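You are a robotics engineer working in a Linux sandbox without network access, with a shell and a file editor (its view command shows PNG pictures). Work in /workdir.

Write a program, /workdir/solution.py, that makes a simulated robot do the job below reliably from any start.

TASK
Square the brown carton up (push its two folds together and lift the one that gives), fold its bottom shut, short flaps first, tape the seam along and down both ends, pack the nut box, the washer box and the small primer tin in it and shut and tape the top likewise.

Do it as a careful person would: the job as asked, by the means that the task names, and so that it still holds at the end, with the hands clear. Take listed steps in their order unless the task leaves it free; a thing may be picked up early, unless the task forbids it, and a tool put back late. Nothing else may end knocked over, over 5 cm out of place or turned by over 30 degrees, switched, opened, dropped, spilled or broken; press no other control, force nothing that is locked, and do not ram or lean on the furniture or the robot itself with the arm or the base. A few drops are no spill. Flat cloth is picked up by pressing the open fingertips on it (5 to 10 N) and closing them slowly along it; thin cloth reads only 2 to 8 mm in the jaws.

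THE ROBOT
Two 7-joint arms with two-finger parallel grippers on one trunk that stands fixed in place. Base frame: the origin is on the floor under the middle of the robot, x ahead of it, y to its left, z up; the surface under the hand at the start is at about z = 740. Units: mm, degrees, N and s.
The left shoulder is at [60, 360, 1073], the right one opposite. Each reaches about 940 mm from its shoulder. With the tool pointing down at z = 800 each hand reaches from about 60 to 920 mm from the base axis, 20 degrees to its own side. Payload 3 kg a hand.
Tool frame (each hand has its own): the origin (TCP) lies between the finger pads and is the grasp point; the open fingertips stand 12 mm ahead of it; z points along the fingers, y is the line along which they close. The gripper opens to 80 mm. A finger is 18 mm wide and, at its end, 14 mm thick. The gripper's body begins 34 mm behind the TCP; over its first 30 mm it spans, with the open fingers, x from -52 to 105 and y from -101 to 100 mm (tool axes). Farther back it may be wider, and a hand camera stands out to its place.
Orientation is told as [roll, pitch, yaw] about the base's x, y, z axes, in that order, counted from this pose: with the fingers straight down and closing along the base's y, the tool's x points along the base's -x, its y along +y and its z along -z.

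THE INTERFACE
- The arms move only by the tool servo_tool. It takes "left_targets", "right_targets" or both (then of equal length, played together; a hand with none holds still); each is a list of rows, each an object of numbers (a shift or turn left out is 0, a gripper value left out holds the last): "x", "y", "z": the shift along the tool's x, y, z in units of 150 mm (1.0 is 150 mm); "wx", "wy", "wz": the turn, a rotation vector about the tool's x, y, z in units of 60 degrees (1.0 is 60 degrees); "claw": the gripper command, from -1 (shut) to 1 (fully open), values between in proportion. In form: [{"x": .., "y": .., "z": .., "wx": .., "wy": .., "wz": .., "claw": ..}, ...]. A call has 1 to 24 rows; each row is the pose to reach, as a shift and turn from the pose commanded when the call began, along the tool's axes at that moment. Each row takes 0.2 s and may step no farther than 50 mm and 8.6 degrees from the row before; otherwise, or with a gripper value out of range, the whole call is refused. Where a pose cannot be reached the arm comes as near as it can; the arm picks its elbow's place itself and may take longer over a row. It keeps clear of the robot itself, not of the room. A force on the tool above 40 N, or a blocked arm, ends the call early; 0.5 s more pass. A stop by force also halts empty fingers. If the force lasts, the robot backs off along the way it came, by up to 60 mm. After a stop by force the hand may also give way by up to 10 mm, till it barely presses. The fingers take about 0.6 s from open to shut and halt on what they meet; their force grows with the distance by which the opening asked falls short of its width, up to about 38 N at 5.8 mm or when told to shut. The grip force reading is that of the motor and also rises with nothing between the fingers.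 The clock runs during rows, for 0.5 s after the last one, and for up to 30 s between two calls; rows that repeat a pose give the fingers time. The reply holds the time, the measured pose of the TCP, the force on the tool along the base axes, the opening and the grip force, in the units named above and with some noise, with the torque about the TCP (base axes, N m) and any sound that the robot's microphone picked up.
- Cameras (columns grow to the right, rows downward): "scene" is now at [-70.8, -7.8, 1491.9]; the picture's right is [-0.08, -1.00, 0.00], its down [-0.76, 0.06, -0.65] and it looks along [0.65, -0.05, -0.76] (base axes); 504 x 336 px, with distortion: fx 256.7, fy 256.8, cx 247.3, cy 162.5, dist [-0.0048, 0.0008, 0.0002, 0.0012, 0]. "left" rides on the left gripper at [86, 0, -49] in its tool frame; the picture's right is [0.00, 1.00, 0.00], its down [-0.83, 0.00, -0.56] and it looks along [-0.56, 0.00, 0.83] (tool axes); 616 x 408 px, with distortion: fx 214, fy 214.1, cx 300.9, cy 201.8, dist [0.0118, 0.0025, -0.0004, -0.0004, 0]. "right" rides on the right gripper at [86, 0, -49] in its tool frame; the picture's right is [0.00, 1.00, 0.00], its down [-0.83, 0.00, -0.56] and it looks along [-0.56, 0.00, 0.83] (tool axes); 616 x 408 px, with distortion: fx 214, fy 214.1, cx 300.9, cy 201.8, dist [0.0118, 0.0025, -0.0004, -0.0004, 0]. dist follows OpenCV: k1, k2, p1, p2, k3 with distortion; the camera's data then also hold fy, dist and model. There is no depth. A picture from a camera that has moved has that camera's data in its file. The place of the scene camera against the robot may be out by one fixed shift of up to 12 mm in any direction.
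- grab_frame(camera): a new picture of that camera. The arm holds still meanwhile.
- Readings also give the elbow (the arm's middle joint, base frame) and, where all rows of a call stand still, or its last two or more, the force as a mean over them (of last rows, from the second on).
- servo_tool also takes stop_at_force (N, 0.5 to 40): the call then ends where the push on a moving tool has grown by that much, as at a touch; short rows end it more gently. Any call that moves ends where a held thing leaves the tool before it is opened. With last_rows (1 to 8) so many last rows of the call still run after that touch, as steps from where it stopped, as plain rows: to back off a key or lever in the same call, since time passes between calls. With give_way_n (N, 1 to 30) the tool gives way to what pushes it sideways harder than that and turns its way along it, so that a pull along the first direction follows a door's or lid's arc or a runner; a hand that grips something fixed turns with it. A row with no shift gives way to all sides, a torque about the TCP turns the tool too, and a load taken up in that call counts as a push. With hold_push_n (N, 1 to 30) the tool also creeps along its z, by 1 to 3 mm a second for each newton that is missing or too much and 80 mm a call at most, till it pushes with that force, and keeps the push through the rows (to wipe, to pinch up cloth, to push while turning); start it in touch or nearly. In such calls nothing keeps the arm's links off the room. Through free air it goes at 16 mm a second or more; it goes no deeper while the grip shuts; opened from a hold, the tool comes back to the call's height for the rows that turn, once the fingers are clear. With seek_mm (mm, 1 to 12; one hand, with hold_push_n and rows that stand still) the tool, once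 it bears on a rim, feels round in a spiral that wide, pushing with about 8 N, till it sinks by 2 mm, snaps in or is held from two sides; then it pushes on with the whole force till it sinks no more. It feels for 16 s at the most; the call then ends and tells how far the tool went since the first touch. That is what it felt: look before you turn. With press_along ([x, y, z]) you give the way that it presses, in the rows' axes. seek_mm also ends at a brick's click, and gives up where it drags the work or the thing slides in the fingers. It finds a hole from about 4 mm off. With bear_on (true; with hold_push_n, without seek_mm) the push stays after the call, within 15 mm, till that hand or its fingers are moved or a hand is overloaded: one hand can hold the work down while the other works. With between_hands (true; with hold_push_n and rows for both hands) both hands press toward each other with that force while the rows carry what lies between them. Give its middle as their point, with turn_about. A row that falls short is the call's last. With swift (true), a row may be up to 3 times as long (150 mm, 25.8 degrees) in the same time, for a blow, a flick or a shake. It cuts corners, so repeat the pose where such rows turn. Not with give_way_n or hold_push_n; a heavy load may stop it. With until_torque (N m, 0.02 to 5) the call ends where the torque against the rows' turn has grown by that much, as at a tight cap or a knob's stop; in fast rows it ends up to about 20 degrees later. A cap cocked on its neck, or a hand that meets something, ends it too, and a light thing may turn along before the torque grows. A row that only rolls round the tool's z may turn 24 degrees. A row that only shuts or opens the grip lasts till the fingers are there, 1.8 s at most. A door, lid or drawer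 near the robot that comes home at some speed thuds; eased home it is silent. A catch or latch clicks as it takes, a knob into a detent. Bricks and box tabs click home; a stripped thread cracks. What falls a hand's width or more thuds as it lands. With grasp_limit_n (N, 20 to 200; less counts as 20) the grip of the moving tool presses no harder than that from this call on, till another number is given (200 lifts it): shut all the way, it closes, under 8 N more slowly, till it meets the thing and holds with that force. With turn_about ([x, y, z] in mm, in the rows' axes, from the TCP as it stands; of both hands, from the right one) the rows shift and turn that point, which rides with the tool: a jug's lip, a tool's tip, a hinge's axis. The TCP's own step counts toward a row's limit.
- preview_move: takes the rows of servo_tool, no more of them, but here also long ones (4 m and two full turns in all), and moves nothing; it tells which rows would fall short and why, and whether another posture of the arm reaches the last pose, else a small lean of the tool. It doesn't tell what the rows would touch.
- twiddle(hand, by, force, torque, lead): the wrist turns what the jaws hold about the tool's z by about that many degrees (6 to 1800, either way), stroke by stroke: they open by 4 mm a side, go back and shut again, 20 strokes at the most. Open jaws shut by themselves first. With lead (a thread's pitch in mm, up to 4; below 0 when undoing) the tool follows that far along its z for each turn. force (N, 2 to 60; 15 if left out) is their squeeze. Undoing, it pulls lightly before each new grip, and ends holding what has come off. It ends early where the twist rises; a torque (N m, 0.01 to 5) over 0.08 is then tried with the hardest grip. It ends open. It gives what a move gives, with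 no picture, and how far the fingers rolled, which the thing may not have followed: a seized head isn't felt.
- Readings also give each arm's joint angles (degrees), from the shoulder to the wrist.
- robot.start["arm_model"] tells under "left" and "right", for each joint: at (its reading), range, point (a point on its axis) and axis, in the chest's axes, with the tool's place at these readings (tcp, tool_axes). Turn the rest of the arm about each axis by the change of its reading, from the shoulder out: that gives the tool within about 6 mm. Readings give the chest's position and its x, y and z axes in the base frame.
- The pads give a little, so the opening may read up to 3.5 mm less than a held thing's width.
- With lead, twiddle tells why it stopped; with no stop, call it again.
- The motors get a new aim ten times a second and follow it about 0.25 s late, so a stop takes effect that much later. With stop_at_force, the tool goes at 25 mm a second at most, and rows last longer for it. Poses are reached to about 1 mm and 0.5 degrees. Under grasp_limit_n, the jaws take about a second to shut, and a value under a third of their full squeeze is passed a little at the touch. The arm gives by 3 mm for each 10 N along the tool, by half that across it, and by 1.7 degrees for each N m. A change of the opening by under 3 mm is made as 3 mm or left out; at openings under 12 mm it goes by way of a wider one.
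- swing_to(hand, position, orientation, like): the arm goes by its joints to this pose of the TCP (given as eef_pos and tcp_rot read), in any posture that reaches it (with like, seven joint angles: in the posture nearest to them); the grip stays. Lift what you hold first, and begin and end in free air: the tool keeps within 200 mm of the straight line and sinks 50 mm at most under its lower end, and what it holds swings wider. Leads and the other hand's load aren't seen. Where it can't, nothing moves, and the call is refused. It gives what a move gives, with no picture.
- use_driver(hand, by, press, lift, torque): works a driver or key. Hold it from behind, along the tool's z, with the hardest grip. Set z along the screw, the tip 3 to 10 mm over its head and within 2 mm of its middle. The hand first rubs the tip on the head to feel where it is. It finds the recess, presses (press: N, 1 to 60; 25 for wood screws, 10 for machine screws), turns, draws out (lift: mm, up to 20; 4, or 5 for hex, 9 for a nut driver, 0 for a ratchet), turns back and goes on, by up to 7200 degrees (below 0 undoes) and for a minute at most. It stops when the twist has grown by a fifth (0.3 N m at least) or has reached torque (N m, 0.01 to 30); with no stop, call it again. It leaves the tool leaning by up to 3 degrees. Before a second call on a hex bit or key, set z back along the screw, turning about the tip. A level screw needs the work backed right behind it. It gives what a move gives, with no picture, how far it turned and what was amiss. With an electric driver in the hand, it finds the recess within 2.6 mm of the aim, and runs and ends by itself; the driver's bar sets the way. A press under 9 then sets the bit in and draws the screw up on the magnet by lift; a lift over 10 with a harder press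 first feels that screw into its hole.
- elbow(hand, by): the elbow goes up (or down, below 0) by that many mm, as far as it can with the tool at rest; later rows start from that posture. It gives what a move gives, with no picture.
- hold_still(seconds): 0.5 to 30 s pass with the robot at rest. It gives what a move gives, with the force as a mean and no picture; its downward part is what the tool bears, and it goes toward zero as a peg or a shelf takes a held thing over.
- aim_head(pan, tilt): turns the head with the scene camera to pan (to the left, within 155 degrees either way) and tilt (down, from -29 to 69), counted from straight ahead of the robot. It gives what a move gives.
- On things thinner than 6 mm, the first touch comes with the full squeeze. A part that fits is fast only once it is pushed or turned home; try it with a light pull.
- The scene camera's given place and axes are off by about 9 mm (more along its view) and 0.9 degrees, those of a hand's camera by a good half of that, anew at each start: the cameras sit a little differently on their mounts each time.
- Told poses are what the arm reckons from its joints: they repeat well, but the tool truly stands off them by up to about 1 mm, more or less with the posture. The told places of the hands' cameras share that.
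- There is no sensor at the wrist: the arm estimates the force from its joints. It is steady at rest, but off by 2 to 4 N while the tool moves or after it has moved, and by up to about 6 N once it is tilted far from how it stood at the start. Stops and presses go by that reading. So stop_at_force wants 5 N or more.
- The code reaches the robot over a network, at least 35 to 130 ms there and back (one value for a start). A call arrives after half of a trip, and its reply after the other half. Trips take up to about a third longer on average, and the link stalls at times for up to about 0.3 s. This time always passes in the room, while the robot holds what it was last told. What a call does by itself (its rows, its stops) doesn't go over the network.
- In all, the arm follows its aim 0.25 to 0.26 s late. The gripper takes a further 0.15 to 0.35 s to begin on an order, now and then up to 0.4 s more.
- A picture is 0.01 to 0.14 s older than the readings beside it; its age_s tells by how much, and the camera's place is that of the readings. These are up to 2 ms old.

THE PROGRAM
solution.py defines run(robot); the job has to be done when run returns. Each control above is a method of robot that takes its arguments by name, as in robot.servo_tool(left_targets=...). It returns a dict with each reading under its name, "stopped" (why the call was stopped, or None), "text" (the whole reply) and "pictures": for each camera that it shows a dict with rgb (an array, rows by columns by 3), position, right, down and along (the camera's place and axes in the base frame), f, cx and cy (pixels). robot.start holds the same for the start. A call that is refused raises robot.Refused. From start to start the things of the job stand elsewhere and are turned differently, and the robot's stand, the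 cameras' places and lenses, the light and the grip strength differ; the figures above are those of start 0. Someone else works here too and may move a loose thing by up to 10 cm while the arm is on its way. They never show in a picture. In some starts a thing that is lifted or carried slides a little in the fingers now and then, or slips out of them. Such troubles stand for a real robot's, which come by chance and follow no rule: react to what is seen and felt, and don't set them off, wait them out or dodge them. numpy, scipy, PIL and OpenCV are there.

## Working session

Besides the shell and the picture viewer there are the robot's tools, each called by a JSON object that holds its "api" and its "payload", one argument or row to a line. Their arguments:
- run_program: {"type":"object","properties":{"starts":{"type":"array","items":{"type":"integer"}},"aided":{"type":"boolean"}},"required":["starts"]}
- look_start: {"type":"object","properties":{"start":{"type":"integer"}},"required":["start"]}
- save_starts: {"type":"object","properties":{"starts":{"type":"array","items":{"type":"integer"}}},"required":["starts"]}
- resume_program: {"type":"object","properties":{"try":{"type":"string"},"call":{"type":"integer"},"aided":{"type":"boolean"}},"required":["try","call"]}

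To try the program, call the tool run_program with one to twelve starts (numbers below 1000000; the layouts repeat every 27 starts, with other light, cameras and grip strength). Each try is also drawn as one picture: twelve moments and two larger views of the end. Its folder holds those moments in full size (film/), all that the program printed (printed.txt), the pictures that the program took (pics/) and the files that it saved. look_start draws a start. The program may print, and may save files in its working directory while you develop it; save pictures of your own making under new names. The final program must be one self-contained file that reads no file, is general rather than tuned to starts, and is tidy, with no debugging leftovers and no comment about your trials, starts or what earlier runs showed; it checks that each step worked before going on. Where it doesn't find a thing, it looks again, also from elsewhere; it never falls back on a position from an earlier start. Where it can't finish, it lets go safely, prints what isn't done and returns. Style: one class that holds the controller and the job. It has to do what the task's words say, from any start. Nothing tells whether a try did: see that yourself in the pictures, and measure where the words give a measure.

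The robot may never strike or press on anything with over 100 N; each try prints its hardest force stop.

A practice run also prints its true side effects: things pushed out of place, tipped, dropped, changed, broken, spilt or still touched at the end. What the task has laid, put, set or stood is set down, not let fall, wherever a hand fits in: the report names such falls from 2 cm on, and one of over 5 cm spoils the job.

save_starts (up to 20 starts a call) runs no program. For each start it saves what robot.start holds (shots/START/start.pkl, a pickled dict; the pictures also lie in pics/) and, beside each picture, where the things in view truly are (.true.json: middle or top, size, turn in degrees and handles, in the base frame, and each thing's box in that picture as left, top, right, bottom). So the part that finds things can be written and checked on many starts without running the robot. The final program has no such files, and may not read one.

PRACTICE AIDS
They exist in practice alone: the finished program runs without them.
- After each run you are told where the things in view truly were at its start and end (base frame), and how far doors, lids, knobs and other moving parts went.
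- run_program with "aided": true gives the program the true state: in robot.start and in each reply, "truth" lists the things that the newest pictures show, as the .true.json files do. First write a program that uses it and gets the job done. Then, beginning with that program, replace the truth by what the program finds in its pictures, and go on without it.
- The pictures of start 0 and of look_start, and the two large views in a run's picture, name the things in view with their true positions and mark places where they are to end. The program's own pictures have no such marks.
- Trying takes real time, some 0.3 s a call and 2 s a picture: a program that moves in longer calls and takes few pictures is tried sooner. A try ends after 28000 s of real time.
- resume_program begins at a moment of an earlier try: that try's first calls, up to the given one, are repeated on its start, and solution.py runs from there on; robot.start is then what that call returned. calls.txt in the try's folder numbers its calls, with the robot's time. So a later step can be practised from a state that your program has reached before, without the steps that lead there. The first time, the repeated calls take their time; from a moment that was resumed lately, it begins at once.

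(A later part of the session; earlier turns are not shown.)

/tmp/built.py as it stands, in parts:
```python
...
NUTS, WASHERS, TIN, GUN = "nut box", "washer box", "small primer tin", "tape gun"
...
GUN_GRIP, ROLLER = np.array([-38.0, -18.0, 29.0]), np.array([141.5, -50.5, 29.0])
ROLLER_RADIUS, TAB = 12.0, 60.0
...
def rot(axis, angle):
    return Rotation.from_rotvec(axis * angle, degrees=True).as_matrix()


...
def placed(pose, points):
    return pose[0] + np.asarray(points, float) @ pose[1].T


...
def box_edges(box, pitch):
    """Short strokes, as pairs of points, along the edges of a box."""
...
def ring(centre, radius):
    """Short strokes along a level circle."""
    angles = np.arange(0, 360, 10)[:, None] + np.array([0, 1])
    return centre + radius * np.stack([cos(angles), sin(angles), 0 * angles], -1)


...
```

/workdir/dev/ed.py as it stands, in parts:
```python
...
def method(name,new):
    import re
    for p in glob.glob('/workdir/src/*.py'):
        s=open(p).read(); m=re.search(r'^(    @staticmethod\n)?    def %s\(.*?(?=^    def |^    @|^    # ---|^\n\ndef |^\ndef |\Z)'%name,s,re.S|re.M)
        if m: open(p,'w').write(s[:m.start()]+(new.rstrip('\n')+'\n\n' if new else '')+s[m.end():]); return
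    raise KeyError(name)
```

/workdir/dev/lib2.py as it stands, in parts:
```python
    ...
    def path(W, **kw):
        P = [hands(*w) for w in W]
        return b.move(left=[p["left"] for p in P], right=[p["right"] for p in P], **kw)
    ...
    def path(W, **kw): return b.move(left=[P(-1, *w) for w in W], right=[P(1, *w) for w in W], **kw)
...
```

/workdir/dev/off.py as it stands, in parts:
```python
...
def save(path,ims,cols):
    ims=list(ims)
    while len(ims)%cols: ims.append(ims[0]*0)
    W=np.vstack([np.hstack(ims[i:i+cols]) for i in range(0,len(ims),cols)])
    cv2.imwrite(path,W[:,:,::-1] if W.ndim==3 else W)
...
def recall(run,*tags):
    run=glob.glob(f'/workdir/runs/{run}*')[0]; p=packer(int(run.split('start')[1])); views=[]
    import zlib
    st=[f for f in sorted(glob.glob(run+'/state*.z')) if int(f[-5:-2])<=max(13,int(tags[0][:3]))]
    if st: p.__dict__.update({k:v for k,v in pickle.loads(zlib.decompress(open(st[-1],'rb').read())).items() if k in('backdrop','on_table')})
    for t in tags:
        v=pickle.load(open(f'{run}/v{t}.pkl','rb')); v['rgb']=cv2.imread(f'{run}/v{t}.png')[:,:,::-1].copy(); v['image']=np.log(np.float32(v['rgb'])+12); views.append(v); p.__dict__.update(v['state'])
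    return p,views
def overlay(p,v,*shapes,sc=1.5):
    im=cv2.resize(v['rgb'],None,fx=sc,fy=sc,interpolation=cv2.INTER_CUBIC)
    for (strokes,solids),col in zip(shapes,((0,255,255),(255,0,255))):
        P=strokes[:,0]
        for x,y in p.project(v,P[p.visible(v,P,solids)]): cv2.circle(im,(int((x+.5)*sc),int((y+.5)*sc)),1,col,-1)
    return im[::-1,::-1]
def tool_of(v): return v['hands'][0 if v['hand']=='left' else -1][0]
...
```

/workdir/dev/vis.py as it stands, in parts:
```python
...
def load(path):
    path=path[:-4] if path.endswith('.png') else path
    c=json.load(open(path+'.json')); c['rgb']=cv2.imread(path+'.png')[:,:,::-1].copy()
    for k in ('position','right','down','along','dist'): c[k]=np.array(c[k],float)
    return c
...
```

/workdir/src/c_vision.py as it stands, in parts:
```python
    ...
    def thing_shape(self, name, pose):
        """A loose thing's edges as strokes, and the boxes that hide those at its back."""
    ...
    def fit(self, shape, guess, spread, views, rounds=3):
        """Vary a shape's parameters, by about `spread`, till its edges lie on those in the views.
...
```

```bash
cd /workdir; cat src/d_job.py | head -420
```

```text
    # ------------------------------------------------------------------ squaring up

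    def axes(self, spot=None):
        """The middle of the carton's walls and its axes u and d, now or at another spot."""
        x, y, yaw = (self.carton if spot is None else spot)[:3]
        return np.array([x, y, TABLE + MIDDLE[self.stance]]), rot(Z, yaw) @ X, rot(Z, yaw) @ Y

    def follow(self, poses, settings, **options):
        """Move both hands through poses(side, *setting), for one setting after the other."""
        self.move({hand: [poses(side, *setting) for setting in settings]
                   for hand, side in SIDES.items()}, **options)

    def approach(self, poses, setting, opening):
        self.travel({hand: poses(side, *setting) for hand, side in SIDES.items()}, opening)

    @staticmethod
    def tip_on(point, normal, tool):
        """The pose in which the foremost edge of the fingertips touches a surface."""
        edge = np.clip(-(normal @ tool) / 0.12, -1, 1)
        return point - tool @ (9 * edge[0], 14 * edge[1], TIP), tool

    @staticmethod
    def tips_on_wall(point, inward, camera_side, lean):
        """The pose in which both fingertips bear on a wall with their rubber."""
        place = point - inward * (11 * cos(lean) + 9 * abs(sin(lean))) + camera_side * 11 * sin(lean)
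        return place, frame(inward, camera_side) @ rot(Y, -lean)

    def fold_pose(self, side, angle, squeeze=None, lift=0.0, spot=None):
        """A hand at its fold of the lying carton, when that is opened to `angle`."""
        middle, u, d = self.axes(spot)
        floor = middle - HALF_WIDE * Z + np.interp(angle, [20, 60], [0, 50]) * u
        wall = cos(angle) * u + sin(angle) * Z
        if squeeze is None:
            squeeze = np.interp(angle, [7, 15, 35], [11, 5, 0])
        if side < 0:
            tool = rot(d, np.interp(angle, [10, 50, 75, 115], [11, 5, 1.5, -2])) @ frame(-Z, -d)
            radius = 2 * HALF_WIDE - np.interp(angle, [15, 35, 80, 92, 110, 130], [0, 3, 3, 4, 4, 1])
            point = (floor + (HALF_LONG - squeeze) * u + radius * wall
                     + (lift - np.interp(angle, [2, 20], [1.2, 0])) * Z)
            return point - tool @ (0, -40, TIP), tool
        tool = rot(d, -8) @ frame(-Z, -u)
        if angle > 60:
            point = floor - HALF_LONG * u + 70 * wall + BOARD * np.cross(wall, d)
            return point - tool @ (-52, 0, -44), tool
        point = (floor + (squeeze - HALF_LONG - 2.5 * sin(angle)) * u
                 + (lift + np.interp(angle, [10, 20], [-1.5, 0.5])) * Z)
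        return point - tool @ (-9, 0, TIP), tool

    def slide_flat(self):
        """Drag the flat carton under the fingertips to where there is room to open it."""
        origin = np.zeros(3)
        goal = self.best_spot(
            ((520, -300), (690, -40)), (-92, -88, -84), [(-120, -115), (290, -115)],
            [((-160, -50), (-125, 50)), ((-125, -140), (290, 145)), ((290, -110), (360, 55))],
            [("left", self.fold_pose(1, 60, spot=origin)),
             ("left", (np.array([-85, 26, TABLE + 330]), DOWN)),
             ("left", self.standing_pose(1, origin, 90, 0)),
             ("right", self.standing_pose(-1, (70, 0, 0), 90, 30))])
        start = self.carton[:3].copy()
        if np.all(np.abs(goal - start) < (15, 12, 4)):
            return

        def pressing(side, share, height):
            middle, u, d = self.axes(start + share * (goal - start))
            point = middle + (85 - 150 * side) * u - (35 + 55 * side) * d
            point[2] = TABLE + 2 * BOARD + TIP + height
            return point, frame(-Z, -side * u)

        self.approach(pressing, (0, 70), 60)
        self.confirm_carton()
        self.follow(pressing, [(0, 15)], step=20)
        self.follow(pressing, [(0, -2.5)], step=5)
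        self.follow(pressing, [(share, -2.5) for share in np.linspace(0, 1, 10)], step=12)
        self.carton[:3] = goal
        self.follow(pressing, [(1, 50)], step=20)
        self.inspect()
        self.expect(np.all(np.abs(goal - self.carton[:3]) < (20, 16, 5)), "the carton did not follow")

    def square_up(self):
        """Push the folds together, lift the right one and crease the tube past square."""
        start, spot = np.clip(self.carton[RACK], 2, 60), self.carton[:3].copy()
        start = 2 if start < 7 else start
        u = self.axes()[1]
        spot[:2] -= np.interp(start, [20, 60], [0, 50]) * u[:2]

        def at_fold(side, angle, squeeze=None, lift=0.0):
            return self.fold_pose(side, angle, squeeze, lift, spot)

        self.approach(at_fold, (start, -8, 75), 80)
        self.confirm_carton()
        self.grip("left", 50)
        self.follow(at_fold, [(start, -8, 20)], step=20)
        self.follow(at_fold, [(start, -8), (start,)], step=5)
        self.follow(at_fold, [(angle,) for angle in np.arange(start, 93, 3)], step=12)
        self.carton[:2], self.carton[RACK] = spot[:2] + 65 * u[:2], 77
        place, tool = self.aim["left"]
        self.move({"left": [(place - back * u + up * Z, tool)
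                            for back, up in ((10, 0), (20, 50), (220, 150))]})
        self.move({"right": [at_fold(-1, angle) for angle in np.linspace(92, 128, 15)]})
        way = []
        for angle in np.linspace(128, 85, 15):
            place, tool = at_fold(-1, angle)
            ease = np.interp(angle, [85, 110, 130], [15, 7, 0])
            way.append((place + ease * (cos(angle) * u + sin(angle) * Z), tool))
        self.move({"right": way + [(way[-1][0] + 60 * Z, way[-1][1])]})
        self.inspect()
        self.expect(58 < self.carton[RACK] < 110, "the carton did not stay open")

    def standing_pose(self, side, spot, pitch, gap, lift=0.0):
        """A hand at an end wall of the tube, tipped by `pitch` from lying toward standing."""
        turn = rot(Z, spot[2]) @ rot(X, -pitch)
        height = TABLE + MIDDLE["lying"] * cos(pitch) + (MIDDLE["bottom up"] + 1) * sin(pitch)
        place, tool = self.tips_on_wall(np.array([-side * (END + gap), 0, 18]), side * X,
                                        cos(40) * Z - sin(40) * Y, 15)
        return np.array([spot[0], spot[1], height + lift]) + turn @ place, turn @ tool

    def stand_bottom_up(self):
        """Clamp the tube between both hands and stand it on its top flaps."""
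        spot = self.carton[:3].copy()
        overhang = 2 * HALF_WIDE * cos(self.carton[RACK])

        def beside(side, lift):
            return self.standing_pose(side, spot, 0, 20 + max(0, -side * overhang), lift)

        def clamping(side, pitch, gap, lift):
            return self.standing_pose(side, spot, pitch, gap, lift)

        self.approach(beside, (110,), 60)
        self.follow(beside, [(0,)], step=25)
        self.follow(clamping, [(0, -5.5, 0)], step=8)
        self.follow(clamping, [(pitch, -5.5, 12) for pitch in np.linspace(0, 90, 16)], step=25)
        self.stance, self.carton[RACK] = "bottom up", 88
        self.follow(clamping, [(90, -5.5, 0), (90, 15, 0)], step=5)
        self.follow(clamping, [(90, 30, 10)])
        self.inspect()

    # ------------------------------------------------------------------ flaps

    def turn_carton(self, goal):
        """Lead the carton to another spot by its upright front flap."""
        start = self.carton[:3].copy()

        def at_flap(share, lift=0.0):
            middle, u, d = self.axes(start + share * (goal - start))
            return middle - (HALF_WIDE + 2) * d + (LONG_HINGE + 72 + lift) * Z, frame(-Z, u)

        if np.all(np.abs(goal - start) < (8, 8, 3)):
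            return
        aside = np.array([min(start[0], goal[0]), max(start[1], goal[1]) + 250, TABLE + 380])
        self.travel({"left": (aside, self.aim["left"][1]), "right": at_flap(0, 55)}, 60)
        self.move({"right": [at_flap(0)]}, step=15)
        self.expect(0.8 < self.grip("right", 0) < 8, "the front flap is not in the fingers")
        self.move({"right": [at_flap(share) for share in np.linspace(0, 1, 16)]}, step=20)
        self.carton[:3] = goal
        self.grip("right", 50)
        self.shift("right", 55 * Z)
        self.inspect()
        self.expect(np.all(np.abs(goal - self.carton[:3]) < (15, 15, 6)), "the carton did not turn")

    def fold_short_flaps(self):
        """Push both short flaps in, well past level, so that they stay low when let go."""
        middle, u, d = self.axes()

        def pushing(side, angle, back=0.0, lift=0.0):
            out = -side * u
            lean = np.interp(angle, [0, 20, 50, 70, 95, 125], [0, 10, 28, 38, 38, 32])
            radius = np.interp(angle, [40, 60, 90, 125], [72, 58, 50, 42])
            along, normal = cos(angle) * Z - sin(angle) * out, cos(angle) * out + sin(angle) * Z
            hinge = middle + 26 * d + (HALF_LONG + back) * out + (SHORT_HINGE + lift) * Z
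            return self.tip_on(hinge + radius * along + BOARD * normal, normal,
                               rot(d, -side * lean) @ frame(-Z, -d))

        self.approach(pushing, (0, 25, 50), 0)
        self.follow(pushing, [(0, 25), (0, 8)], step=20)
        self.follow(pushing, [(angle,) for angle in np.linspace(0, 128, 24)])
        self.carton[SHORT_FLAPS] = 61
        self.follow(pushing, [(100,), (85,), (70, 4, 10), (60, 8, 40), (60, 20, 110)])
        self.inspect()
        self.expect(self.carton[SHORT_FLAPS].min() > 48, "a short flap did not stay folded")

    def fold_long_flaps(self):
        """Crease both long flaps over the short ones, which the right hand first holds down."""
        middle, u, d = self.axes()
        start = self.carton[BACK] if self.carton[BACK] > 8 else 0

        def holding_back_flap(angle, back=0.0, lift=0.0):
            turn = rot(u, angle)
            hinge = middle + HALF_WIDE * d + (LONG_HINGE + lift) * Z
            return (hinge + turn @ (-(106 + back) * u + BOARD / 2 * d + 72 * Z),
                    turn @ frame(sin(68) * u - cos(68) * Z, Z))

        def on_short_flaps(height):
            return self.tip_on(middle + (SHORT_HINGE + BOARD + height) * Z, Z,
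                               rot(u, 26) @ frame(-Z, d))

        def on_front_flap(angle, back=0.0, lift=0.0):
            radius = np.interp(angle, [0, 30, 55], [80, 62, 56])
            along, normal = cos(angle) * Z + sin(angle) * d, sin(angle) * Z - cos(angle) * d
            hinge = middle + 15 * u - (HALF_WIDE + back) * d + (LONG_HINGE + lift) * Z
            return self.tip_on(hinge + radius * along + BOARD * normal, normal,
                               rot(u, 48) @ frame(-Z, d))

        self.travel({"left": holding_back_flap(start, 60, 40)}, 80)
        self.move({"left": [holding_back_flap(start, 50), holding_back_flap(start)]}, 20, 36)
        self.expect(0.8 < self.grip("left", 0) < 8, "the back flap is not in the fingers")
        self.travel({"right": on_short_flaps(130)}, 80)
        if start < 20:
            self.move({"right": [on_short_flaps(55)]})
            self.move({"right": [on_short_flaps(-4)]}, step=8)
        self.move({"left": [holding_back_flap(angle) for angle in np.linspace(start, 45, 14)]})
        self.carton[4:] = 46, 87, 35, 87
        self.move({"right": [on_short_flaps(130), on_front_flap(0, 50, 90), on_front_flap(0, 30),
                             on_front_flap(0, 8)]}, opening=60)
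        self.move({"right": [on_front_flap(angle) for angle in np.linspace(0, 95, 20)]})
        self.move({"left": [holding_back_flap(angle) for angle in np.linspace(45, 70, 6)]})
        self.move({"right": [on_front_flap(*setting) for setting in
                             ((75, 0, 3), (60, 0, 6), (45, 10, 10), (45, 60, 80))]})
        self.move({"left": [holding_back_flap(angle) for angle in np.linspace(70, 35, 6)]})
        self.grip("left", 36)
        self.move({"left": [holding_back_flap(35, 50), holding_back_flap(20, 60, 80)]})
        self.inspect()
        self.expect(self.carton[[FRONT, BACK]].min() > 26, "a long flap did not stay folded")

    def on_seam(self, height, aside=0.0, spot=None):
        """The left hand with a finger on each long flap, at the near end of the seam."""
        middle, u, d = self.axes(spot)
        return self.tip_on(middle - 98 * u + aside * d + (LID + height) * Z, Z,
                           rot(d, -8) @ frame(-Z, -u))

    def on_back_flap(self, height, spot=None):
        """The left hand on the back flap, leaning out of the gun's way."""
        middle, u, d = self.axes(spot)
        return self.tip_on(middle + 50 * u + 62 * d + (LID + height) * Z, Z,
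                           rot(u, -35) @ frame(-Z, d))

    def turn_for_taping(self):
        """Point the seam at the robot, where the gun can run all along it."""
        origin, in_hand = np.zeros(3), (-DOWN @ GUN_GRIP, DOWN)
        poses = [("left", self.on_seam(95, spot=origin)), ("left", self.on_back_flap(40, origin))]
        for stroke in ((END + 45, 40, 92), (-END - 12, -TAB, 15), (-END - 12, 0, 20)):
            poses.append(("right", self.tool_for(self.gun_pose(*stroke, origin), in_hand)))
        self.turn_carton(self.best_spot(
            ((560, -175), (680, -115)), (-4, -1, 2, 5), [(-100, -85), (-100, 85)],
            [((-125, -125), (125, 125)), ((-35, -210), (35, 210)), ((125, -110), (200, 30))], poses))

    # ------------------------------------------------------------------ carrying

    @staticmethod
    def tool_for(pose, in_hand):
        """The tool's pose that brings a held thing to this pose."""
        tool = pose[1] @ in_hand[1].T
        return pose[0] - tool @ in_hand[0], tool

    def grasps(self, name, for_packing):
        """Ways to take a thing as it lies, as (awkwardness, pose) pairs."""
        pose, (length, _, height) = self.things[name], self.sizes[name]
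        if name == GUN:
            return [(0, (placed(pose, GUN_GRIP), pose[1] @ DOWN))]
        found = []
        leans = [(0, 0)] if for_packing else product((0, 10, 20, 30), (0, -10, 10))
        for heading, (lean, tilt) in product(range(0, 360, 15 if name == TIN else 180), leans):
            x = rot(Z, heading) @ pose[1][:, 0]
            ahead = 0 if name == TIN else min(53.5 - length / 2, 16) if for_packing else -lean / 2
            place = pose[0] + ahead * x + (height - (4.5 if for_packing else 7)) * Z
            found.append((lean + 2.5 * abs(tilt) - 2 * x[1],
                          (place, frame(-Z, x) @ rot(X, tilt) @ rot(Y, lean))))
        return found

    def choose_grasp(self, name, hand, for_packing=False):
        """The least awkward (pose, opening) that is in reach and touches nothing else."""
        heights, found = self.relief(7, name), []
        for opening in (min(80, self.sizes[name][1] + 24), self.sizes[name][1] + 12):
            opening = 45 if name == GUN else opening
            body = box_points(self.hand_boxes(opening))
            for cost, pose in self.grasps(name, for_packing):
                points = placed(pose, body)
                span = self.span(hand, pose[0], pose[1][:, 2])
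                if span < SPAN[1] and np.all(points[:, 2] > heights[cells(points)] + 3):
                    found.append((cost + max(0, span - 680) - opening, pose, opening))
        for _, pose, opening in sorted(found, key=lambda grasp: grasp[0]):
            joints, (low, high) = self.posture(hand, pose), np.transpose(self.arms[hand]["range"])
            if np.all((joints > low + 14) & (joints < high - 14)) and abs(joints[2]) < 30:
                return pose, opening
        return None

    def pick(self, name, hand, for_packing=False):
        """Go over a thing, make sure that it still lies there, grip and lift it."""
        for _ in range(4):
            grasp = self.choose_grasp(name, hand, for_packing)
            self.expect(grasp, f"no hand can get at the {name}")
            (place, tool), opening = grasp
            over = self.aim[hand][0] - place
            if np.linalg.norm(over - 70 * Z) < 12 and np.abs(self.aim[hand][1] - tool).max() < 0.15:
                break
            self.travel({hand: (place + 70 * Z, tool)}, 80)
            self.locate(name, hand)
        else:
            raise RuntimeError(f"the {name} is not where it was seen")
        self.move({hand: [(place + 60 * Z, tool), (place + 30 * Z, tool)]}, 15, opening)
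        self.move({hand: [(place, tool)]}, step=10)
        width = 22 if name == GUN else self.sizes[name][1]
        self.expect(abs(self.grip(hand, 0, 200 if name == GUN else 26) - width) < 5,
                    f"the {name} is not in the fingers")
        origin, axes = self.things.pop(name)
        self.held[hand] = name, ((origin - place) @ tool, tool.T @ axes)
        self.shift(hand, 30 * Z, step=12)

    def lower(self, hand, pose, opening):
        """Lower the held thing to a pose, or till it touches down sooner, and let it go."""
        self.move({hand: [(pose[0] + 16 * Z, pose[1])]}, step=15)
        self.move({hand: [pose]}, step=4, stop_at_force=9)
        name, in_hand = self.held.pop(hand)
        self.grip(hand, opening)
        return name, in_hand

    def put_down(self, hand, pose):
        """Set the held thing down on the table."""
        name, in_hand = self.held[hand]
        place, tool = self.tool_for(pose, in_hand)
        self.travel({hand: (place + 40 * Z, tool)})
        self.check_hold(hand)
        place, tool = self.tool_for(pose, self.held[hand][1])
        self.lower(hand, (place, tool), 45 if name == GUN else self.sizes[name][1] + 20)
        self.things[name] = pose
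        self.shift(hand, 70 * Z, step=25)
        self.locate(name, hand)

    def free_place(self, hand):
        """A pose for the held thing on an open part of the table, handy for the left hand."""
        name, in_hand = self.held[hand]
        place, tool = self.tool_for(standing(0, 0, 0), in_hand)
        heading = np.degrees(np.arctan2(tool[1, 0], tool[0, 0]))
        corners = (-55, -65), (55, 65)
        return standing(*self.best_spot(
            ((470, 125), (810, 305)), np.array([165, 180, 195]) - 20 * SIDES[hand] - heading,
            box_points([corners], 999), [corners],
            [(hand, (place, tool)), ("left", (TABLE * Z, DOWN))], name))

    def bring_near(self, name):
        """See that a thing is out of the carton's lane and open to the left hand from above."""
        flat = self.stance == "lying"
        for _ in range(4):
            place = self.things[name][0]
            if (place[1] > LANE_EDGE or not flat) and self.choose_grasp(name, "left", True):
                return
            nearest = sorted(self.things.keys() - {GUN},
                             key=lambda other: np.linalg.norm(self.things[other][0] - place))
            choices = product(nearest, SIDES if flat else ["left"])
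            other, hand = next((pair for pair in choices if self.choose_grasp(*pair)), (name, "left"))
            self.park(*SIDES.keys() - {hand})
            self.pick(other, hand)
            self.put_down(hand, self.free_place(hand))
            self.park(hand)
        raise RuntimeError(f"the {name} stays out of reach")

    # ------------------------------------------------------------------ taping

    def gun_pose(self, along, height, slope, spot=None):
        """The gun with its roller over the seam and its handle raised by `slope` toward -u."""
        middle, u, d = self.axes(spot)
        axes = frame(-d, cos(slope) * u - sin(slope) * Z)
        return middle + along * u + (LID + height) * Z - axes @ ROLLER, axes

    def run_gun(self):
        """Roll the tape up the far wall, along the seam and down the near wall, and cut it."""
        middle, u, d = self.axes()
        slip, radius = 0.0, ROLLER_RADIUS

        def holding(along, height, slope):
            return self.tool_for(self.gun_pose(along + slip, height, slope), self.held["right"][1])

        def roll(*strokes, step=10):
            self.move({"right": [holding(*stroke) for stroke in strokes]}, step)

        self.travel({"right": holding(END + 28, 40, 92)})
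        self.check_hold("right")
        roll((END + 28, 30, 92), (END + 28, -TAB, 92), step=20)
        unloaded = self.force("right")
        for press in (7, 10, 13, 16, 19):
            roll((END + radius - press, -TAB, 92), step=5)
            if "rip" in self.heard:
                break
        self.expect("rip" in self.heard, "the tape did not take on the far wall")
        roller = placed(self.pose("right"), placed(self.held["right"][1], ROLLER))
        slip = (roller - middle) @ u - END - radius
        roll((END + 3, -TAB, 92), (END + 3, -3, 92), (END + 3, 6, 92), (END, 11, 92),
             (END - 12, 10.5, 92))
        for along in (END - 20, END - 30, 50):
            name, (origin, axes) = self.held["right"]
            excess = self.force("right")[2] - unloaded[2] - 8
            self.held["right"] = name, (origin + np.clip(excess / 7, -2, 3) * axes[:, 0], axes)
            roll((along, 10.3, 92))

        place, tool = self.aim["left"]
        self.move({"left": [(place + 40 * Z - 20 * u, tool), (place + 50 * Z + 160 * d, tool)]})
        self.travel({"left": self.on_back_flap(40)}, 76)
        self.move({"left": [self.on_back_flap(-7)]}, step=8)

        roll((-40, 10, 65), (-80, 8.5, 45), (-110, 7, 30), step=15)
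        roll((-END + 2, 7.5, 25), (-END - 6, 7, 20), (-END - 10.5, 2, 20), (-END - 12, -5, 20),
             (-END - 10.5, -18, 18), step=8)
        roll((-END - 10, -38, 15), (-END - 9.5, -TAB - 3, 15), step=8)
        for slope in (51, 57, 63):
            roll(*[(-END - 9.5, -TAB - 3, slope - less) for less in (24, 12, 0) if slope == 51 or not less],
                 step=15)
            if "snap" in self.heard:
                break
        self.expect("snap" in self.heard, "the tape was not cut")
        roll((-END - 32, -TAB, 48), step=15)
        self.shift("right", 60 * Z - 20 * u - 150 * d)
        self.shift("left", 60 * Z)

    def tape_seam(self):
        """Hold the long flaps shut with the left hand and tape them with the right."""
        if self.seam_taped():
            return
        between = FLAP * (sin(self.carton[FRONT]) - sin(self.carton[BACK])) / 2
        self.travel({"left": self.on_seam(95, between),
                     "right": (self.things[GUN][0] + 220 * Z - 60 * X, DOWN)}, 80)
        self.locate(GUN, "right")
```

```bash
cd /workdir; sed -n 420,600p src/d_job.py; cat dev/harness.py dev/off.py dev/ed.py dev/build.sh dev/lg.sh
```

```text
        self.locate(GUN, "right")
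        self.move({"left": [self.on_seam(37)]}, step=10)
        self.move({"left": [self.on_seam(22), self.on_seam(-4.5)]}, 8, 56)
        self.carton[4:] = 90
        self.gun_home = self.gun_home or self.things[GUN]
        self.pick(GUN, "right")
        self.run_gun()

    def return_gun(self):
        """Put the gun back where it lay, and see that the tape holds the flaps shut."""
        if not self.held:
            self.locate(GUN, "right")
            self.pick(GUN, "right")
        self.put_down("right", self.gun_home)
        self.gun_home = None
        self.inspect()
        self.expect(self.seam_taped(), "the tape does not hold the seam shut")

    # ------------------------------------------------------------------ packing

    def turn_upright(self):
        """Clamp the long walls between both hands and roll the carton onto its taped bottom."""
        x, y, yaw = self.carton[:3]
        half_high = (MIDDLE["bottom up"] + LID) / 2 + 1

        def clamping(side, roll, gap, lift):
            turn = rot(Z, yaw) @ rot(Y, roll)
            height = TABLE + abs(cos(roll)) * half_high + sin(roll) * END + lift
            place, tool = self.tips_on_wall(
                np.array([0, side * (HALF_WIDE + BOARD + gap), 24]), -side * Y, -Z,
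                np.interp(roll, [0, 90, 180], [-12, 0, 16]))
            return np.array([x, y, height]) + turn @ place, turn @ tool

        self.approach(clamping, (0, 50, 120), 70)
        self.follow(clamping, [(0, 20, 60), (0, 12, 0)], step=25)
        self.follow(clamping, [(0, -6, 0), (0, -6, 10)], step=7)
        self.follow(clamping, [(roll, -6, 10 + 20 * sin(roll)) for roll in np.linspace(0, 180, 29)],
                    step=25)
        self.stance, self.carton = "upright", np.array([x, y, yaw, 90, 0, 0, 0, 0])
        self.follow(clamping, [(180, -6, 0), (180, 12, 0)], step=5)
        self.follow(clamping, [(180, 18, 40), (180, 60, 160)])
        self.inspect()

    def packing_pose(self, side, across, height, spot=None):
        """The left hand in the carton, toward one long wall, with its camera toward the other."""
        middle, _, d = self.axes(spot)
        return (middle + side * across * d) * (1, 1, 0) + (TABLE + height) * Z, frame(-Z, -side * d)

    def turn_for_packing(self):
        """Bring the open carton within reach of the left hand, clear of the goods."""
        poses = [("left", self.packing_pose(side, 25, 232, np.zeros(3))) for side in (-1, 1)]
        self.turn_carton(self.best_spot(
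            ((490, -230), (670, -110)), (-82, -76, -70), [(-80, -60), (80, -60)],
            [((-END - 65, -90), (END, 90))], poses))

    def pack(self, name):
        """Set the boxes end to end between the short bottom flaps, and the tin on the nut box."""
        if name in self.packed:
            return
        side = 1 if name == WASHERS else -1
        self.park("right")
        self.bring_near(name)
        self.pick(name, "left", True)
        hang = self.held["left"][1][0][2]
        rim = LID + LONG_HINGE + FLAP
        self.travel({"left": self.packing_pose(side, 21, rim + hang + 12)})
        self.check_hold("left")
        ahead, _, hang = self.held["left"][1][0] * (-1, 1, 1)
        across = 28 if name == TIN else HALF_WIDE - 2.5 - self.sizes[name][0] / 2 - ahead
        self.expect(21 < across < 36, f"the {name} has slid in the fingers")
        across = min(across, 31)
        floor = BOARD + (self.sizes[NUTS][2] if name == TIN else 0)
        self.move({"left": [self.packing_pose(side, across - 8, rim + hang + 8),
                            self.packing_pose(side, across - 8, rim + 5),
                            self.packing_pose(side, min(across + 1, 27), rim - 30),
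                            self.packing_pose(side, min(across + 1, 27), rim - 55),
                            self.packing_pose(side, across, rim - 75)]}, step=12)
        # Any lower than this, the wrist would lean on the tips of the flaps.
        lowest = rim - 152
        self.lower("left", self.packing_pose(side, across, max(floor + hang, lowest)),
                   self.sizes[name][1] + 16)
        self.move({"left": [self.packing_pose(side, 27, 120), self.packing_pose(side, 20, 230)]}, 30)
        self.expect(self.lies_inside(name), f"the {name} is not in the carton")
        self.packed.add(name)

    # ------------------------------------------------------------------ the job

    @staticmethod
    def expect(condition, complaint):
        if not condition:
            raise RuntimeError(complaint)

    def steps(self):
        """The job as (what it achieves, method, arguments)."""
        def shutting(end):
            return [(f"fold the short {end} flaps", self.fold_short_flaps),
                    (f"turn the {end} seam toward the robot", self.turn_for_taping),
                    (f"fold the long {end} flaps", self.fold_long_flaps),
                    (f"tape the {end}", self.tape_seam),
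                    ("put the tape gun back", self.return_gun)]

        return [("find the things", self.survey),
                *[(f"bring the {name} within reach", self.bring_near, name) for name in GOODS],
                ("make room for the carton", self.slide_flat),
                ("square the carton up", self.square_up),
                ("stand the carton bottom up", self.stand_bottom_up),
                *shutting("bottom"),
                ("turn the carton upright", self.turn_upright),
                ("turn the carton toward the goods", self.turn_for_packing),
                *[(f"pack the {name}", self.pack, name) for name in GOODS],
                *shutting("top")]

    def recover(self):
        """After a mishap: let go safely, draw the hands back and see afresh how things lie."""
        for hand in sorted(SIDES, key=lambda hand: hand in self.held):
            self.aim[hand] = self.pose(hand)
            if hand not in self.held:
                self.grip(hand, min(80, self.readings[hand + "_opening"] + 25))
                self.shift(hand, 25 * Z - 40 * self.aim[hand][1][:, 2], step=15)
            elif self.held[hand][0] == GUN:
                self.put_down(hand, self.gun_home)
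            else:
                self.put_down(hand, self.free_place(hand))
        for name in self.sizes.keys() - self.things.keys() - self.packed:
            if name != GUN and self.stance == "upright" and self.lies_inside(name):
                self.packed.add(name)
            else:
                self.locate(name, "right" if name == GUN else "left")
        self.inspect()

    def attempt(self, purpose, step, *arguments):
        """Try a step up to four times, and tell whether it worked."""
        for count in range(4):
            try:
                if count and step != self.survey:
                    self.recover()
                step(*arguments)
                return True
            except (RuntimeError, self.robot.Refused) as trouble:
                print(f"Trying to {purpose}: {trouble}.")
        return False

    def work(self):
        steps = self.steps()
        while steps and self.attempt(*steps[0]):
            steps.pop(0)
        self.attempt("clear the hands", self.recover) if steps else None
        self.attempt("clear the hands", self.park, *SIDES)
        print("Not done: " + "; ".join(step[0] for step in steps) if steps else "All done.")



def run(robot):
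    CartonPacker(robot).work()


# ---------------------------------------------------------------- development harness
import pickle, sys, time, traceback, copy, os
np.set_printoptions(precision=1, suppress=True, linewidth=250)
STATE = ("arms", "chest", "aim", "mounts", "table_colour", "backdrop", "table_edge", "on_table", "things", "sizes", "held", "packed", "stance", "carton", "gun_home")
def caller(skip=("move", "follow", "shift", "approach", "look_from", "roll", "servo_tool", "look", "<listcomp>", "<genexpr>", "fit", "best_of")):
    f, names = sys._getframe(1), []
    while f and len(names) < 2:
        if f.f_code.co_name not in skip and f.f_code.co_name not in names + ["attempt", "work", "run"] and f.f_globals is globals(): names.append(f.f_code.co_name)
        f = f.f_back
    return "<".join(names)
class Spy:
    def __init__(s, robot): s.robot, s.start, s.Refused, s.n, s.log = robot, dict(robot.start), robot.Refused, 0, open("log.txt", "w", buffering=1)
    def __getattr__(s, name):
        def call(**kw): s.n += 1; return getattr(s.robot, name)(**kw)
        return call
    def servo_tool(s, **kw):
        s.n += 1; r = s.robot.servo_tool(**kw)
        extra = [l[:150] for l in r["text"].split("\n") if l.strip() and not l.startswith(("time_s", "left_", "right_", "chest", "head", "stops so")) and "joints allow" not in l]
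        print(f"{s.n} {r['time_s']:.0f}s {caller()}", *[f"{h[0].upper()}{np.round(r[h + '_eef_pos']).astype(int)} F{np.array(r[h + '_contact_force'])} o{r[h + '_opening']:.0f} q{np.round(r[h + '_joint angles']).astype(int)}" for h in SIDES if h + "_targets" in kw], "!!" if extra else "", *extra, file=s.log)
        return r
class Trial(CartonPacker):
    def __init__(s, robot):
        spy, state = Spy(robot), None
        if "arm_model" not in spy.start or spy.start["time_s"] > 1:
            state = pickle.loads(__import__("zlib").decompress(__import__("base64").b64decode(RESUME)))
            if "left_eef_pos" not in spy.start: spy.start.update(state["readings"])
            spy.start["arm_model"] = state["arms"]; spy.n = state["n"]
        super().__init__(spy); s.truth, s.seen, s.first, s.fits = {}, {}, 0, []
        if state: s.__dict__.update({k: v for k, v in state.items() if k not in ("readings", "n")}); s.views = [s.look(h) for h in SIDES]
    def say(s, *a): print(f"{s.robot.n} ##", *a, file=s.robot.log)
    def look(s, hand):
        real = s.robot.grab_frame(camera=hand); s.robot.grab_frame = lambda camera: real
        view = super().look(hand); del s.robot.grab_frame
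        if s.seen.get("at") != s.readings["time_s"]: s.seen = {"at": s.readings["time_s"]}
        for t in real.get("truth") or []:
            name = t["name"].replace("red ", ""); old = s.truth.get(name); s.truth[name] = s.seen[name] = t
            if name in s.things and np.linalg.norm(s.things[name][0][:2] - t["centre"][:2]) > 6 and old and old["centre"] != t["centre"]: s.say("MOVED", name, old["centre"], t["centre"], t["yaw"], t["tilt"])
        tag = f"v{s.robot.n:03d}{hand[0]}"; cv2.imwrite(tag + ".png", view["rgb"][:, :, ::-1])
        pickle.dump({k: v for k, v in view.items() if k not in ("rgb", "image")} | dict(truth=real.get("truth"), by=caller(), state={k: getattr(s, k) for k in STATE if k not in ("backdrop", "on_table", "arms")}), open(tag + ".pkl", "wb"))
        return view
    def fit(s, *a): r = super().fit(*a); s.fits.append(r); return r
    def find(s, *a): r = super().find(*a); s.match = r[0]; return r
    def measure(s, name, views):
        ok = super().measure(name, views); t = s.seen.get(name) or (s.truth.get(name) if len(views) > 4 else None); e, p = s.fits[-1]
        s.say("measure", name, ok, f"m{s.match:.2f} e{e.mean():.2f}", p, *(["err", (p - [*t["centre"][:2], t["yaw"] * (name != TIN)] + 90) % 180 - 90, "tilt", t["tilt"]] if t else [])); return ok
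    def measure_carton(s, views):
        s.fits = []; before = s.carton.copy(); t0 = time.time(); ok = super().measure_carton(views); e = [f[0] for f in s.fits if f[1] is s.carton]
        s.say("carton", ok, f"e{s.fits[0][0].mean():.2f}", f"e{e[0].mean():.2f} n{len(e[0])}" if e else "", s.carton, "drift", (s.carton - before)[:3], "err", s.carton - true_carton(s.truth if len(views) > 4 else s.seen, s.stance, s.carton), f"{time.time() - t0:.0f}s"); return ok
    def confirm_carton(s, *a):
        try: super().confirm_carton(*a)
        finally: e, p = s.fits[-1]; s.say(f"confirm e{e.mean():.2f} n{len(e)}", (p - s.carton)[:3], "err", (p - true_carton(s.seen, s.stance, s.carton))[:4])
    def check_hold(s, hand):
        try: super().check_hold(hand)
        finally: e, p = s.fits[-1]; s.say(f"hold {s.held[hand][0]} e{e.mean():.2f} n{len(e)}", p)
    def share(s, colour, *a): r = super().share(colour, *a); s.say("share", colour, round(r, 3)); return r
    def steps(s): return super().steps()[s.first:]
    def attempt(s, purpose, *a):
        s.say("STEP", s.first, purpose, time.strftime("%T"))
        state = {k: v for k, v in s.__dict__.items() if k not in ("robot", "views", "fits", "readings", "seen")} | dict(n=s.robot.n, readings={k: v for k, v in s.readings.items() if k != "pictures"})
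        open(f"state{s.robot.n:03d}.z", "wb").write(__import__("zlib").compress(pickle.dumps(state))); s.first += 1
        if s.first > LAST_STEP: raise KeyboardInterrupt
        return super().attempt(purpose, *a)
    def recover(s):
        s.say("RECOVER")
        if STRICT:
            for h in SIDES: s.look(h)
            raise KeyboardInterrupt
        super().recover()
def true_carton(T, stance, near):
    out = np.full(8, np.nan); W = {k.split()[2] if k != "brown carton" else "front": v for k, v in T.items() if k == "brown carton" or k.endswith(" wall")}
    if "front" in W and "back" in W:
        f, b = np.array(W["front"]["centre"]), np.array(W["back"]["centre"]); yaw = near[2] + (W["front"]["yaw"] - near[2] + 90) % 180 - 90
        A = rot(Z, yaw); v = (b - f) @ A
        out[:4] = (*f[:2], yaw, 180 - W["back"]["now"]) if stance == "lying" else (*(f + b)[:2] / 2, yaw, np.degrees(np.arctan2(v[1], v[0])) % 180)
    if stance != "lying":
        for k, t in T.items():
            if k.endswith("bottom flap" if stance == "bottom up" else "top flap"):
                v = (np.array(t["pivot"]) - [*near[:2], 0]) @ rot(Z, near[2]); out[4 + int(round(np.arctan2(v[1], v[0]) / (np.pi / 2)) + 1) % 4] = t["now"]
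    return out
def run(robot):
    try: Trial(robot).work()
    except KeyboardInterrupt: pass
    except Exception: print(traceback.format_exc()[-900:])
"""offline helpers: build the class from src and feed it recorded views"""
import pickle, sys, glob, time, json, numpy as np, cv2
sys.path.insert(0,'/workdir/dev')
code=''.join(open(f).read() for f in sorted(glob.glob('/workdir/src/*.py')))
open('/tmp/built.py','w').write(code); sys.path.insert(0,'/tmp')
from built import *
np.set_printoptions(precision=2,suppress=True,linewidth=200)
class R: pass
def packer(s=0, cls=CartonPacker):
    r=R(); r.start=pickle.load(open(f'/workdir/shots/{s%27}/start.pkl','rb')); return cls(r)
def revive(p,v):
    p.readings=v['readings']; p.robot.grab_frame=lambda camera:{'pictures':{camera:v}}
    return CartonPacker.look(p,v['hand'])
def survey(path):
    s=int(path.split('start')[1].split('/')[0]); p=packer(s)
    views=[revive(p,v) for v in pickle.load(open(path,'rb'))]
    T={t['name'].replace('red ',''):t for v in views for t in v['truth']}
    return s,p,views,T
def rgb(im): return np.uint8(np.clip(np.exp(im)-12,0,255))
def save(path,ims,cols):
    ims=list(ims)
    while len(ims)%cols: ims.append(ims[0]*0)
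    W=np.vstack([np.hstack(ims[i:i+cols]) for i in range(0,len(ims),cols)])
    cv2.imwrite(path,W[:,:,::-1] if W.ndim==3 else W)
def tpose(t): return np.r_[t['centre'][:2],740.], rot(Z,t['yaw'])
def flat(T):
    if 'brown carton' not in T:
        w=T['brown carton back wall']; n=-np.array(w['axis']); u=np.array([n[1],-n[0],0])
        T['brown carton']=dict(centre=(np.array(w['pivot'])-290*u).tolist(),yaw=np.degrees(np.arctan2(u[1],u[0])))
    c=np.array(T['brown carton']['centre']); w=np.array(T['brown carton back wall']['pivot'])-c
    return np.array([c[0],c[1],np.degrees(np.arctan2(w[1],w[0])),2,0,0,0,0])
def recall(run,*tags):
    run=glob.glob(f'/workdir/runs/{run}*')[0]; p=packer(int(run.split('start')[1])); views=[]
    import zlib
    st=[f for f in sorted(glob.glob(run+'/state*.z')) if int(f[-5:-2])<=max(13,int(tags[0][:3]))]
    if st: p.__dict__.update({k:v for k,v in pickle.loads(zlib.decompress(open(st[-1],'rb').read())).items() if k in('backdrop','on_table')})
    for t in tags:
        v=pickle.load(open(f'{run}/v{t}.pkl','rb')); v['rgb']=cv2.imread(f'{run}/v{t}.png')[:,:,::-1].copy(); v['image']=np.log(np.float32(v['rgb'])+12); views.append(v); p.__dict__.update(v['state'])
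    return p,views
def overlay(p,v,*shapes,sc=1.5):
    im=cv2.resize(v['rgb'],None,fx=sc,fy=sc,interpolation=cv2.INTER_CUBIC)
    for (strokes,solids),col in zip(shapes,((0,255,255),(255,0,255))):
        P=strokes[:,0]
        for x,y in p.project(v,P[p.visible(v,P,solids)]): cv2.circle(im,(int((x+.5)*sc),int((y+.5)*sc)),1,col,-1)
    return im[::-1,::-1]
def tool_of(v): return v['hands'][0 if v['hand']=='left' else -1][0]
def hold_shape(p,v):
    (name,(origin,axes)),(place,tool)=p.held[v['hand']],tool_of(v)
    return lambda s:p.thing_shape(name,(place+tool@(rot(Y,s[2])@origin+(s[0],0,s[1])),tool@rot(Y,s[2])@axes))
"""tiny edit helper for the src files"""
import glob
def sub(old,new,count=1):
    hits=[p for p in glob.glob('/workdir/src/*.py') if old in open(p).read()]
    assert len(hits)==1,(len(hits),old[:70]); s=open(hits[0]).read()
    assert count==0 or s.count(old)==count,(s.count(old),old[:70]); open(hits[0],'w').write(s.replace(old,new))
def method(name,new):
    import re
    for p in glob.glob('/workdir/src/*.py'):
        s=open(p).read(); m=re.search(r'^(    @staticmethod\n)?    def %s\(.*?(?=^    def |^    @|^    # ---|^\n\ndef |^\ndef |\Z)'%name,s,re.S|re.M)
        if m: open(p,'w').write(s[:m.start()]+(new.rstrip('\n')+'\n\n' if new else '')+s[m.end():]); return
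    raise KeyError(name)
#!/bin/bash
# build.sh STRICT LAST_STEP [state file]: solution.py = src + harness
cd /workdir; cat src/*.py dev/harness.py > solution.py
echo "STRICT, LAST_STEP = ${1:-0}, ${2:-99}" >> solution.py
[ -n "$3" ] && echo "RESUME = '$(base64 -w0 $3)'" >> solution.py
python3 -c "import solution" && date +%T
#!/bin/bash
# lg.sh run [from to]: notes and oddities, or all calls in a range
cd /workdir; for R in $(ls -d runs/$1*); do echo == $R
if [ -n "$2" ]; then awk -v a=$2 -v b=$3 '$1>=a && $1<=b' $R/log.txt; else grep '##\|!!' $R/log.txt | grep -v 'STEP' | sed 's/ q\[[^]]*\]//g'; fi | sed 's/\[ */[/g; s/\. *\]/]/g; s/  */ /g; s/ nan//g; s/\. / /g; s/True //; s/## //' | cut -c1-${W:-250}; done
```

```bash
cd /workdir; ls runs | tail -5; W=200 dev/lg.sh 056; grep STEP runs/056*/log.txt; python3 - <<'E'
import pickle,glob
for f in sorted(glob.glob('/workdir/runs/056*/v*.pkl')):
    v=pickle.load(open(f,'rb')); print(f[-9:-4],v['by'],end='; ')
E
```

```text
054_start19
054_start26
054_start6
055_start22
056_start12
== runs/056_start12
13 carton e0.30 e0.30 n1985 [680.9 -214.4 -136.9 2.2 0 0 0 0] drift [0.9 -0.4 0.1] err [-0.1 -0.4 0.1 0.2] 1s
13 measure nut box m0.96 e0.30 [541 126.8 68.5] err [1 0.8 0.5] tilt 0
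13 measure washer box m0.94 e0.26 [722.4 38.4 63.4] err [0.4 1.4 0.4] tilt 0
13 measure small primer tin m1.00 e0.30 [615 238.6 0] err [1 1.6 0] tilt 0
13 measure tape gun m0.98 e0.29 [674.4 -626.4 -7.5] err [0.4 0.6 -0.5] tilt 0
17 measure washer box m0.90 e0.27 [722.9 38 63.5] err [0.9 1 0.5] tilt 0
23 hold washer box e0.28 n87 [-3.6 2.9 -0]
28 measure washer box m0.96 e0.29 [741.1 191.2 160] err [1.1 2.2 -0] tilt 0
32 confirm e0.23 n498 [1.1 0.9 -0.3] err [1.1 0.5 -0.2 0.2]
39 carton e0.28 e0.28 n749 [608.4 -146.5 -88.2 2 0 0 0 0] drift [0.5 -0.2 -0.2] err [1.4 0.5 -0.2 0.] 0s
42 confirm e0.20 n523 [0.7 -1 0.1] err [2.1 -0.5 -0 0]
53 carton e0.24 e0.24 n683 [610.4 -206.7 -87.8 64.7 0 0 0 0] drift [-0.1 4.8 0.3] err [nan] 0s
64 carton e0.26 e0.26 n1063 [606.4 -204.3 -87.9 87.4 0.2 -1.3 0.1 0.4] drift [-4 2.4 -0.1] err [0.4 1.2 0.1 0.4 -0 -1.3 0.1 0.1] 2s
72 carton e0.25 e0.25 n938 [606.2 -204.3 -87.7 88.6 0.1 62.4 -0.3 61.6] drift [-0.3 0.1 0.2] err [0.2 0.2 -0.7 0.6 -0.1 1.7 -0.3 1.1] 1s
81 carton e0.28 e0.28 n724 [642.8 -176.5 8.1 87.3 0.6 59.9 -1.2 59.9] drift [2.8 -1.5 0.1] err [0.3 -1 0.1 -0.3 0.6 -0.7 -1.2 -0.6] 1s
100 carton e0.26 e0.22 n702 [645.8 -168.4 11.2 89.8 45.8 7.8 37.4 88.2] drift [3 8.1 3.2] err [-0.2 1.1 0.2 -0.5 -0.1 -79.1 1.4 1.2] 1s
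102 measure tape gun m1.00 e0.41 [674 -627.2 -7.1] err [-0 -0.2 -0.1] tilt 0
106 measure tape gun m0.87 e0.38 [675.8 -627.5 -7.2] err [1.8 -0.5 -0.2] tilt 0
112 263s travel<run_gun R[820 -135 1146] F[-4 -0.7 -5.8] o22 !! right hand out of reach, approached as far as the arm can: row 2 (row 2: the arm is stretched; short by 12.0 mm and 0.0 degrees)
113 hold tape gun e0.00 n1 [0 0 0]
113 RECOVER
0 ## STEP 0 find the things 08:14:37
13 ## STEP 1 bring the nut box within reach 08:15:15
13 ## STEP 2 bring the washer box within reach 08:15:15
29 ## STEP 3 bring the small primer tin within reach 08:15:46
29 ## STEP 4 make room for the carton 08:15:46
39 ## STEP 5 square the carton up 08:16:02
53 ## STEP 6 stand the carton bottom up 08:16:31
64 ## STEP 7 fold the short bottom flaps 08:16:52
72 ## STEP 8 turn the bottom seam toward the robot 08:17:08
81 ## STEP 9 fold the long bottom flaps 08:17:27
100 ## STEP 10 tape the bottom 08:18:20
v002l survey; v003r survey; v005l survey; v006r survey; v009l survey; v010r survey; v012l survey; v013r survey; v017l locate<pick; v023l check_hold<put_down; v028l locate<put_down; v031l confirm_carton<slide_flat; v032r confirm_carton<slide_flat; v038l inspect<slide_flat; v039r inspect<slide_flat; v041l confirm_carton<square_up; v042r confirm_carton<square_up; v052l inspect<square_up; v053r inspect<square_up; v063l inspect<stand_bottom_up; v064r inspect<stand_bottom_up; v071l inspect<fold_short_flaps; v072r inspect<fold_short_flaps; v080l inspect<turn_carton; v081r inspect<turn_carton; v099l inspect<fold_long_flaps; v100r inspect<fold_long_flaps; v102r locate<tape_seam; v106r locate<pick; v113r check_hold<run_gun; v114l recover; v115r recover; 
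```

```bash
cd /workdir; cat > /tmp/t.py <<'E'
import sys; sys.path.insert(0,'/workdir/dev')
from ed import *
method('thing_shape','''    def thing_shape(self, name, pose):
        """A loose thing's edges as strokes, and the boxes that hide those at its back."""
        length, width, height = self.sizes[name]
        if name == GUN:
            box = ((-153, -29, 17), (-22, -7, 41))
            strokes = [box_edges(box, 2.5), ring((37.5, 9, 53), 53.5), ring((37.5, 9, 53), 37.5),
                       ring(ROLLER + 26 * Z, ROLLER_RADIUS)]
        elif name == TIN:
            box = ((-21, -21, 0), (21, 21, height - 2))
            strokes = [ring(height * Z, 27), ring(height * Z, 19.5), ring(0 * Z, 27)]
        else:
            box = (0.5 - length / 2, 0.5 - width / 2, 0.5), (length / 2 - 0.5, width / 2 - 0.5, height - 0.5)
            label = (-0.4 * length, -0.375 * width, height), (0.4 * length, 0.375 * width, height)
            strokes = [box_edges(box, 4), box_edges(label, 4)]
        return placed(pose, np.vstack(strokes)), [(pose, box)]
''')
from off import *
ims=[]
for tag in ('023l','113r'):
    p,(v,)=recall('056',tag)
    (name,(origin,axes)),(place,tool)=p.held[v['hand']],tool_of(v)
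    print(name,origin)
    sh=lambda s:p.thing_shape(name,(place+tool@(rot(Y,s[2])@origin+(s[0],s[3],s[1])),tool@rot(Y,s[2])@axes))
    for k in range(4):
        e,s=p.fit(sh,np.zeros(4),(4,3,4,1),[v]); print(name,e.mean(),len(e),s)
    ims.append(overlay(p,v,sh(s),sc=1.5))
save('/tmp/o.png',ims,2)
E
python3 /tmp/t.py
```

```text
washer box [ 0.  0. 25.]
washer box 0.45601228 108 [-1.25  0.01 -0.95  1.16]
washer box 0.45609334 108 [-1.24  0.   -0.91  1.19]
washer box 0.4570389 108 [-1.05 -0.12 -1.06  1.22]
washer box 0.45654723 108 [-1.03 -0.13 -1.09  1.22]
tape gun [-38.  18.  29.]
tape gun 0.4533442 70 [-8.08 -0.19 -0.19  0.07]
tape gun 0.45319614 70 [-8.15 -0.18 -0.18  0.07]
tape gun 0.45419487 70 [-7.95 -0.22 -0.2   0.07]
tape gun 0.45457277 70 [-7.91 -0.27 -0.24  0.07]
```

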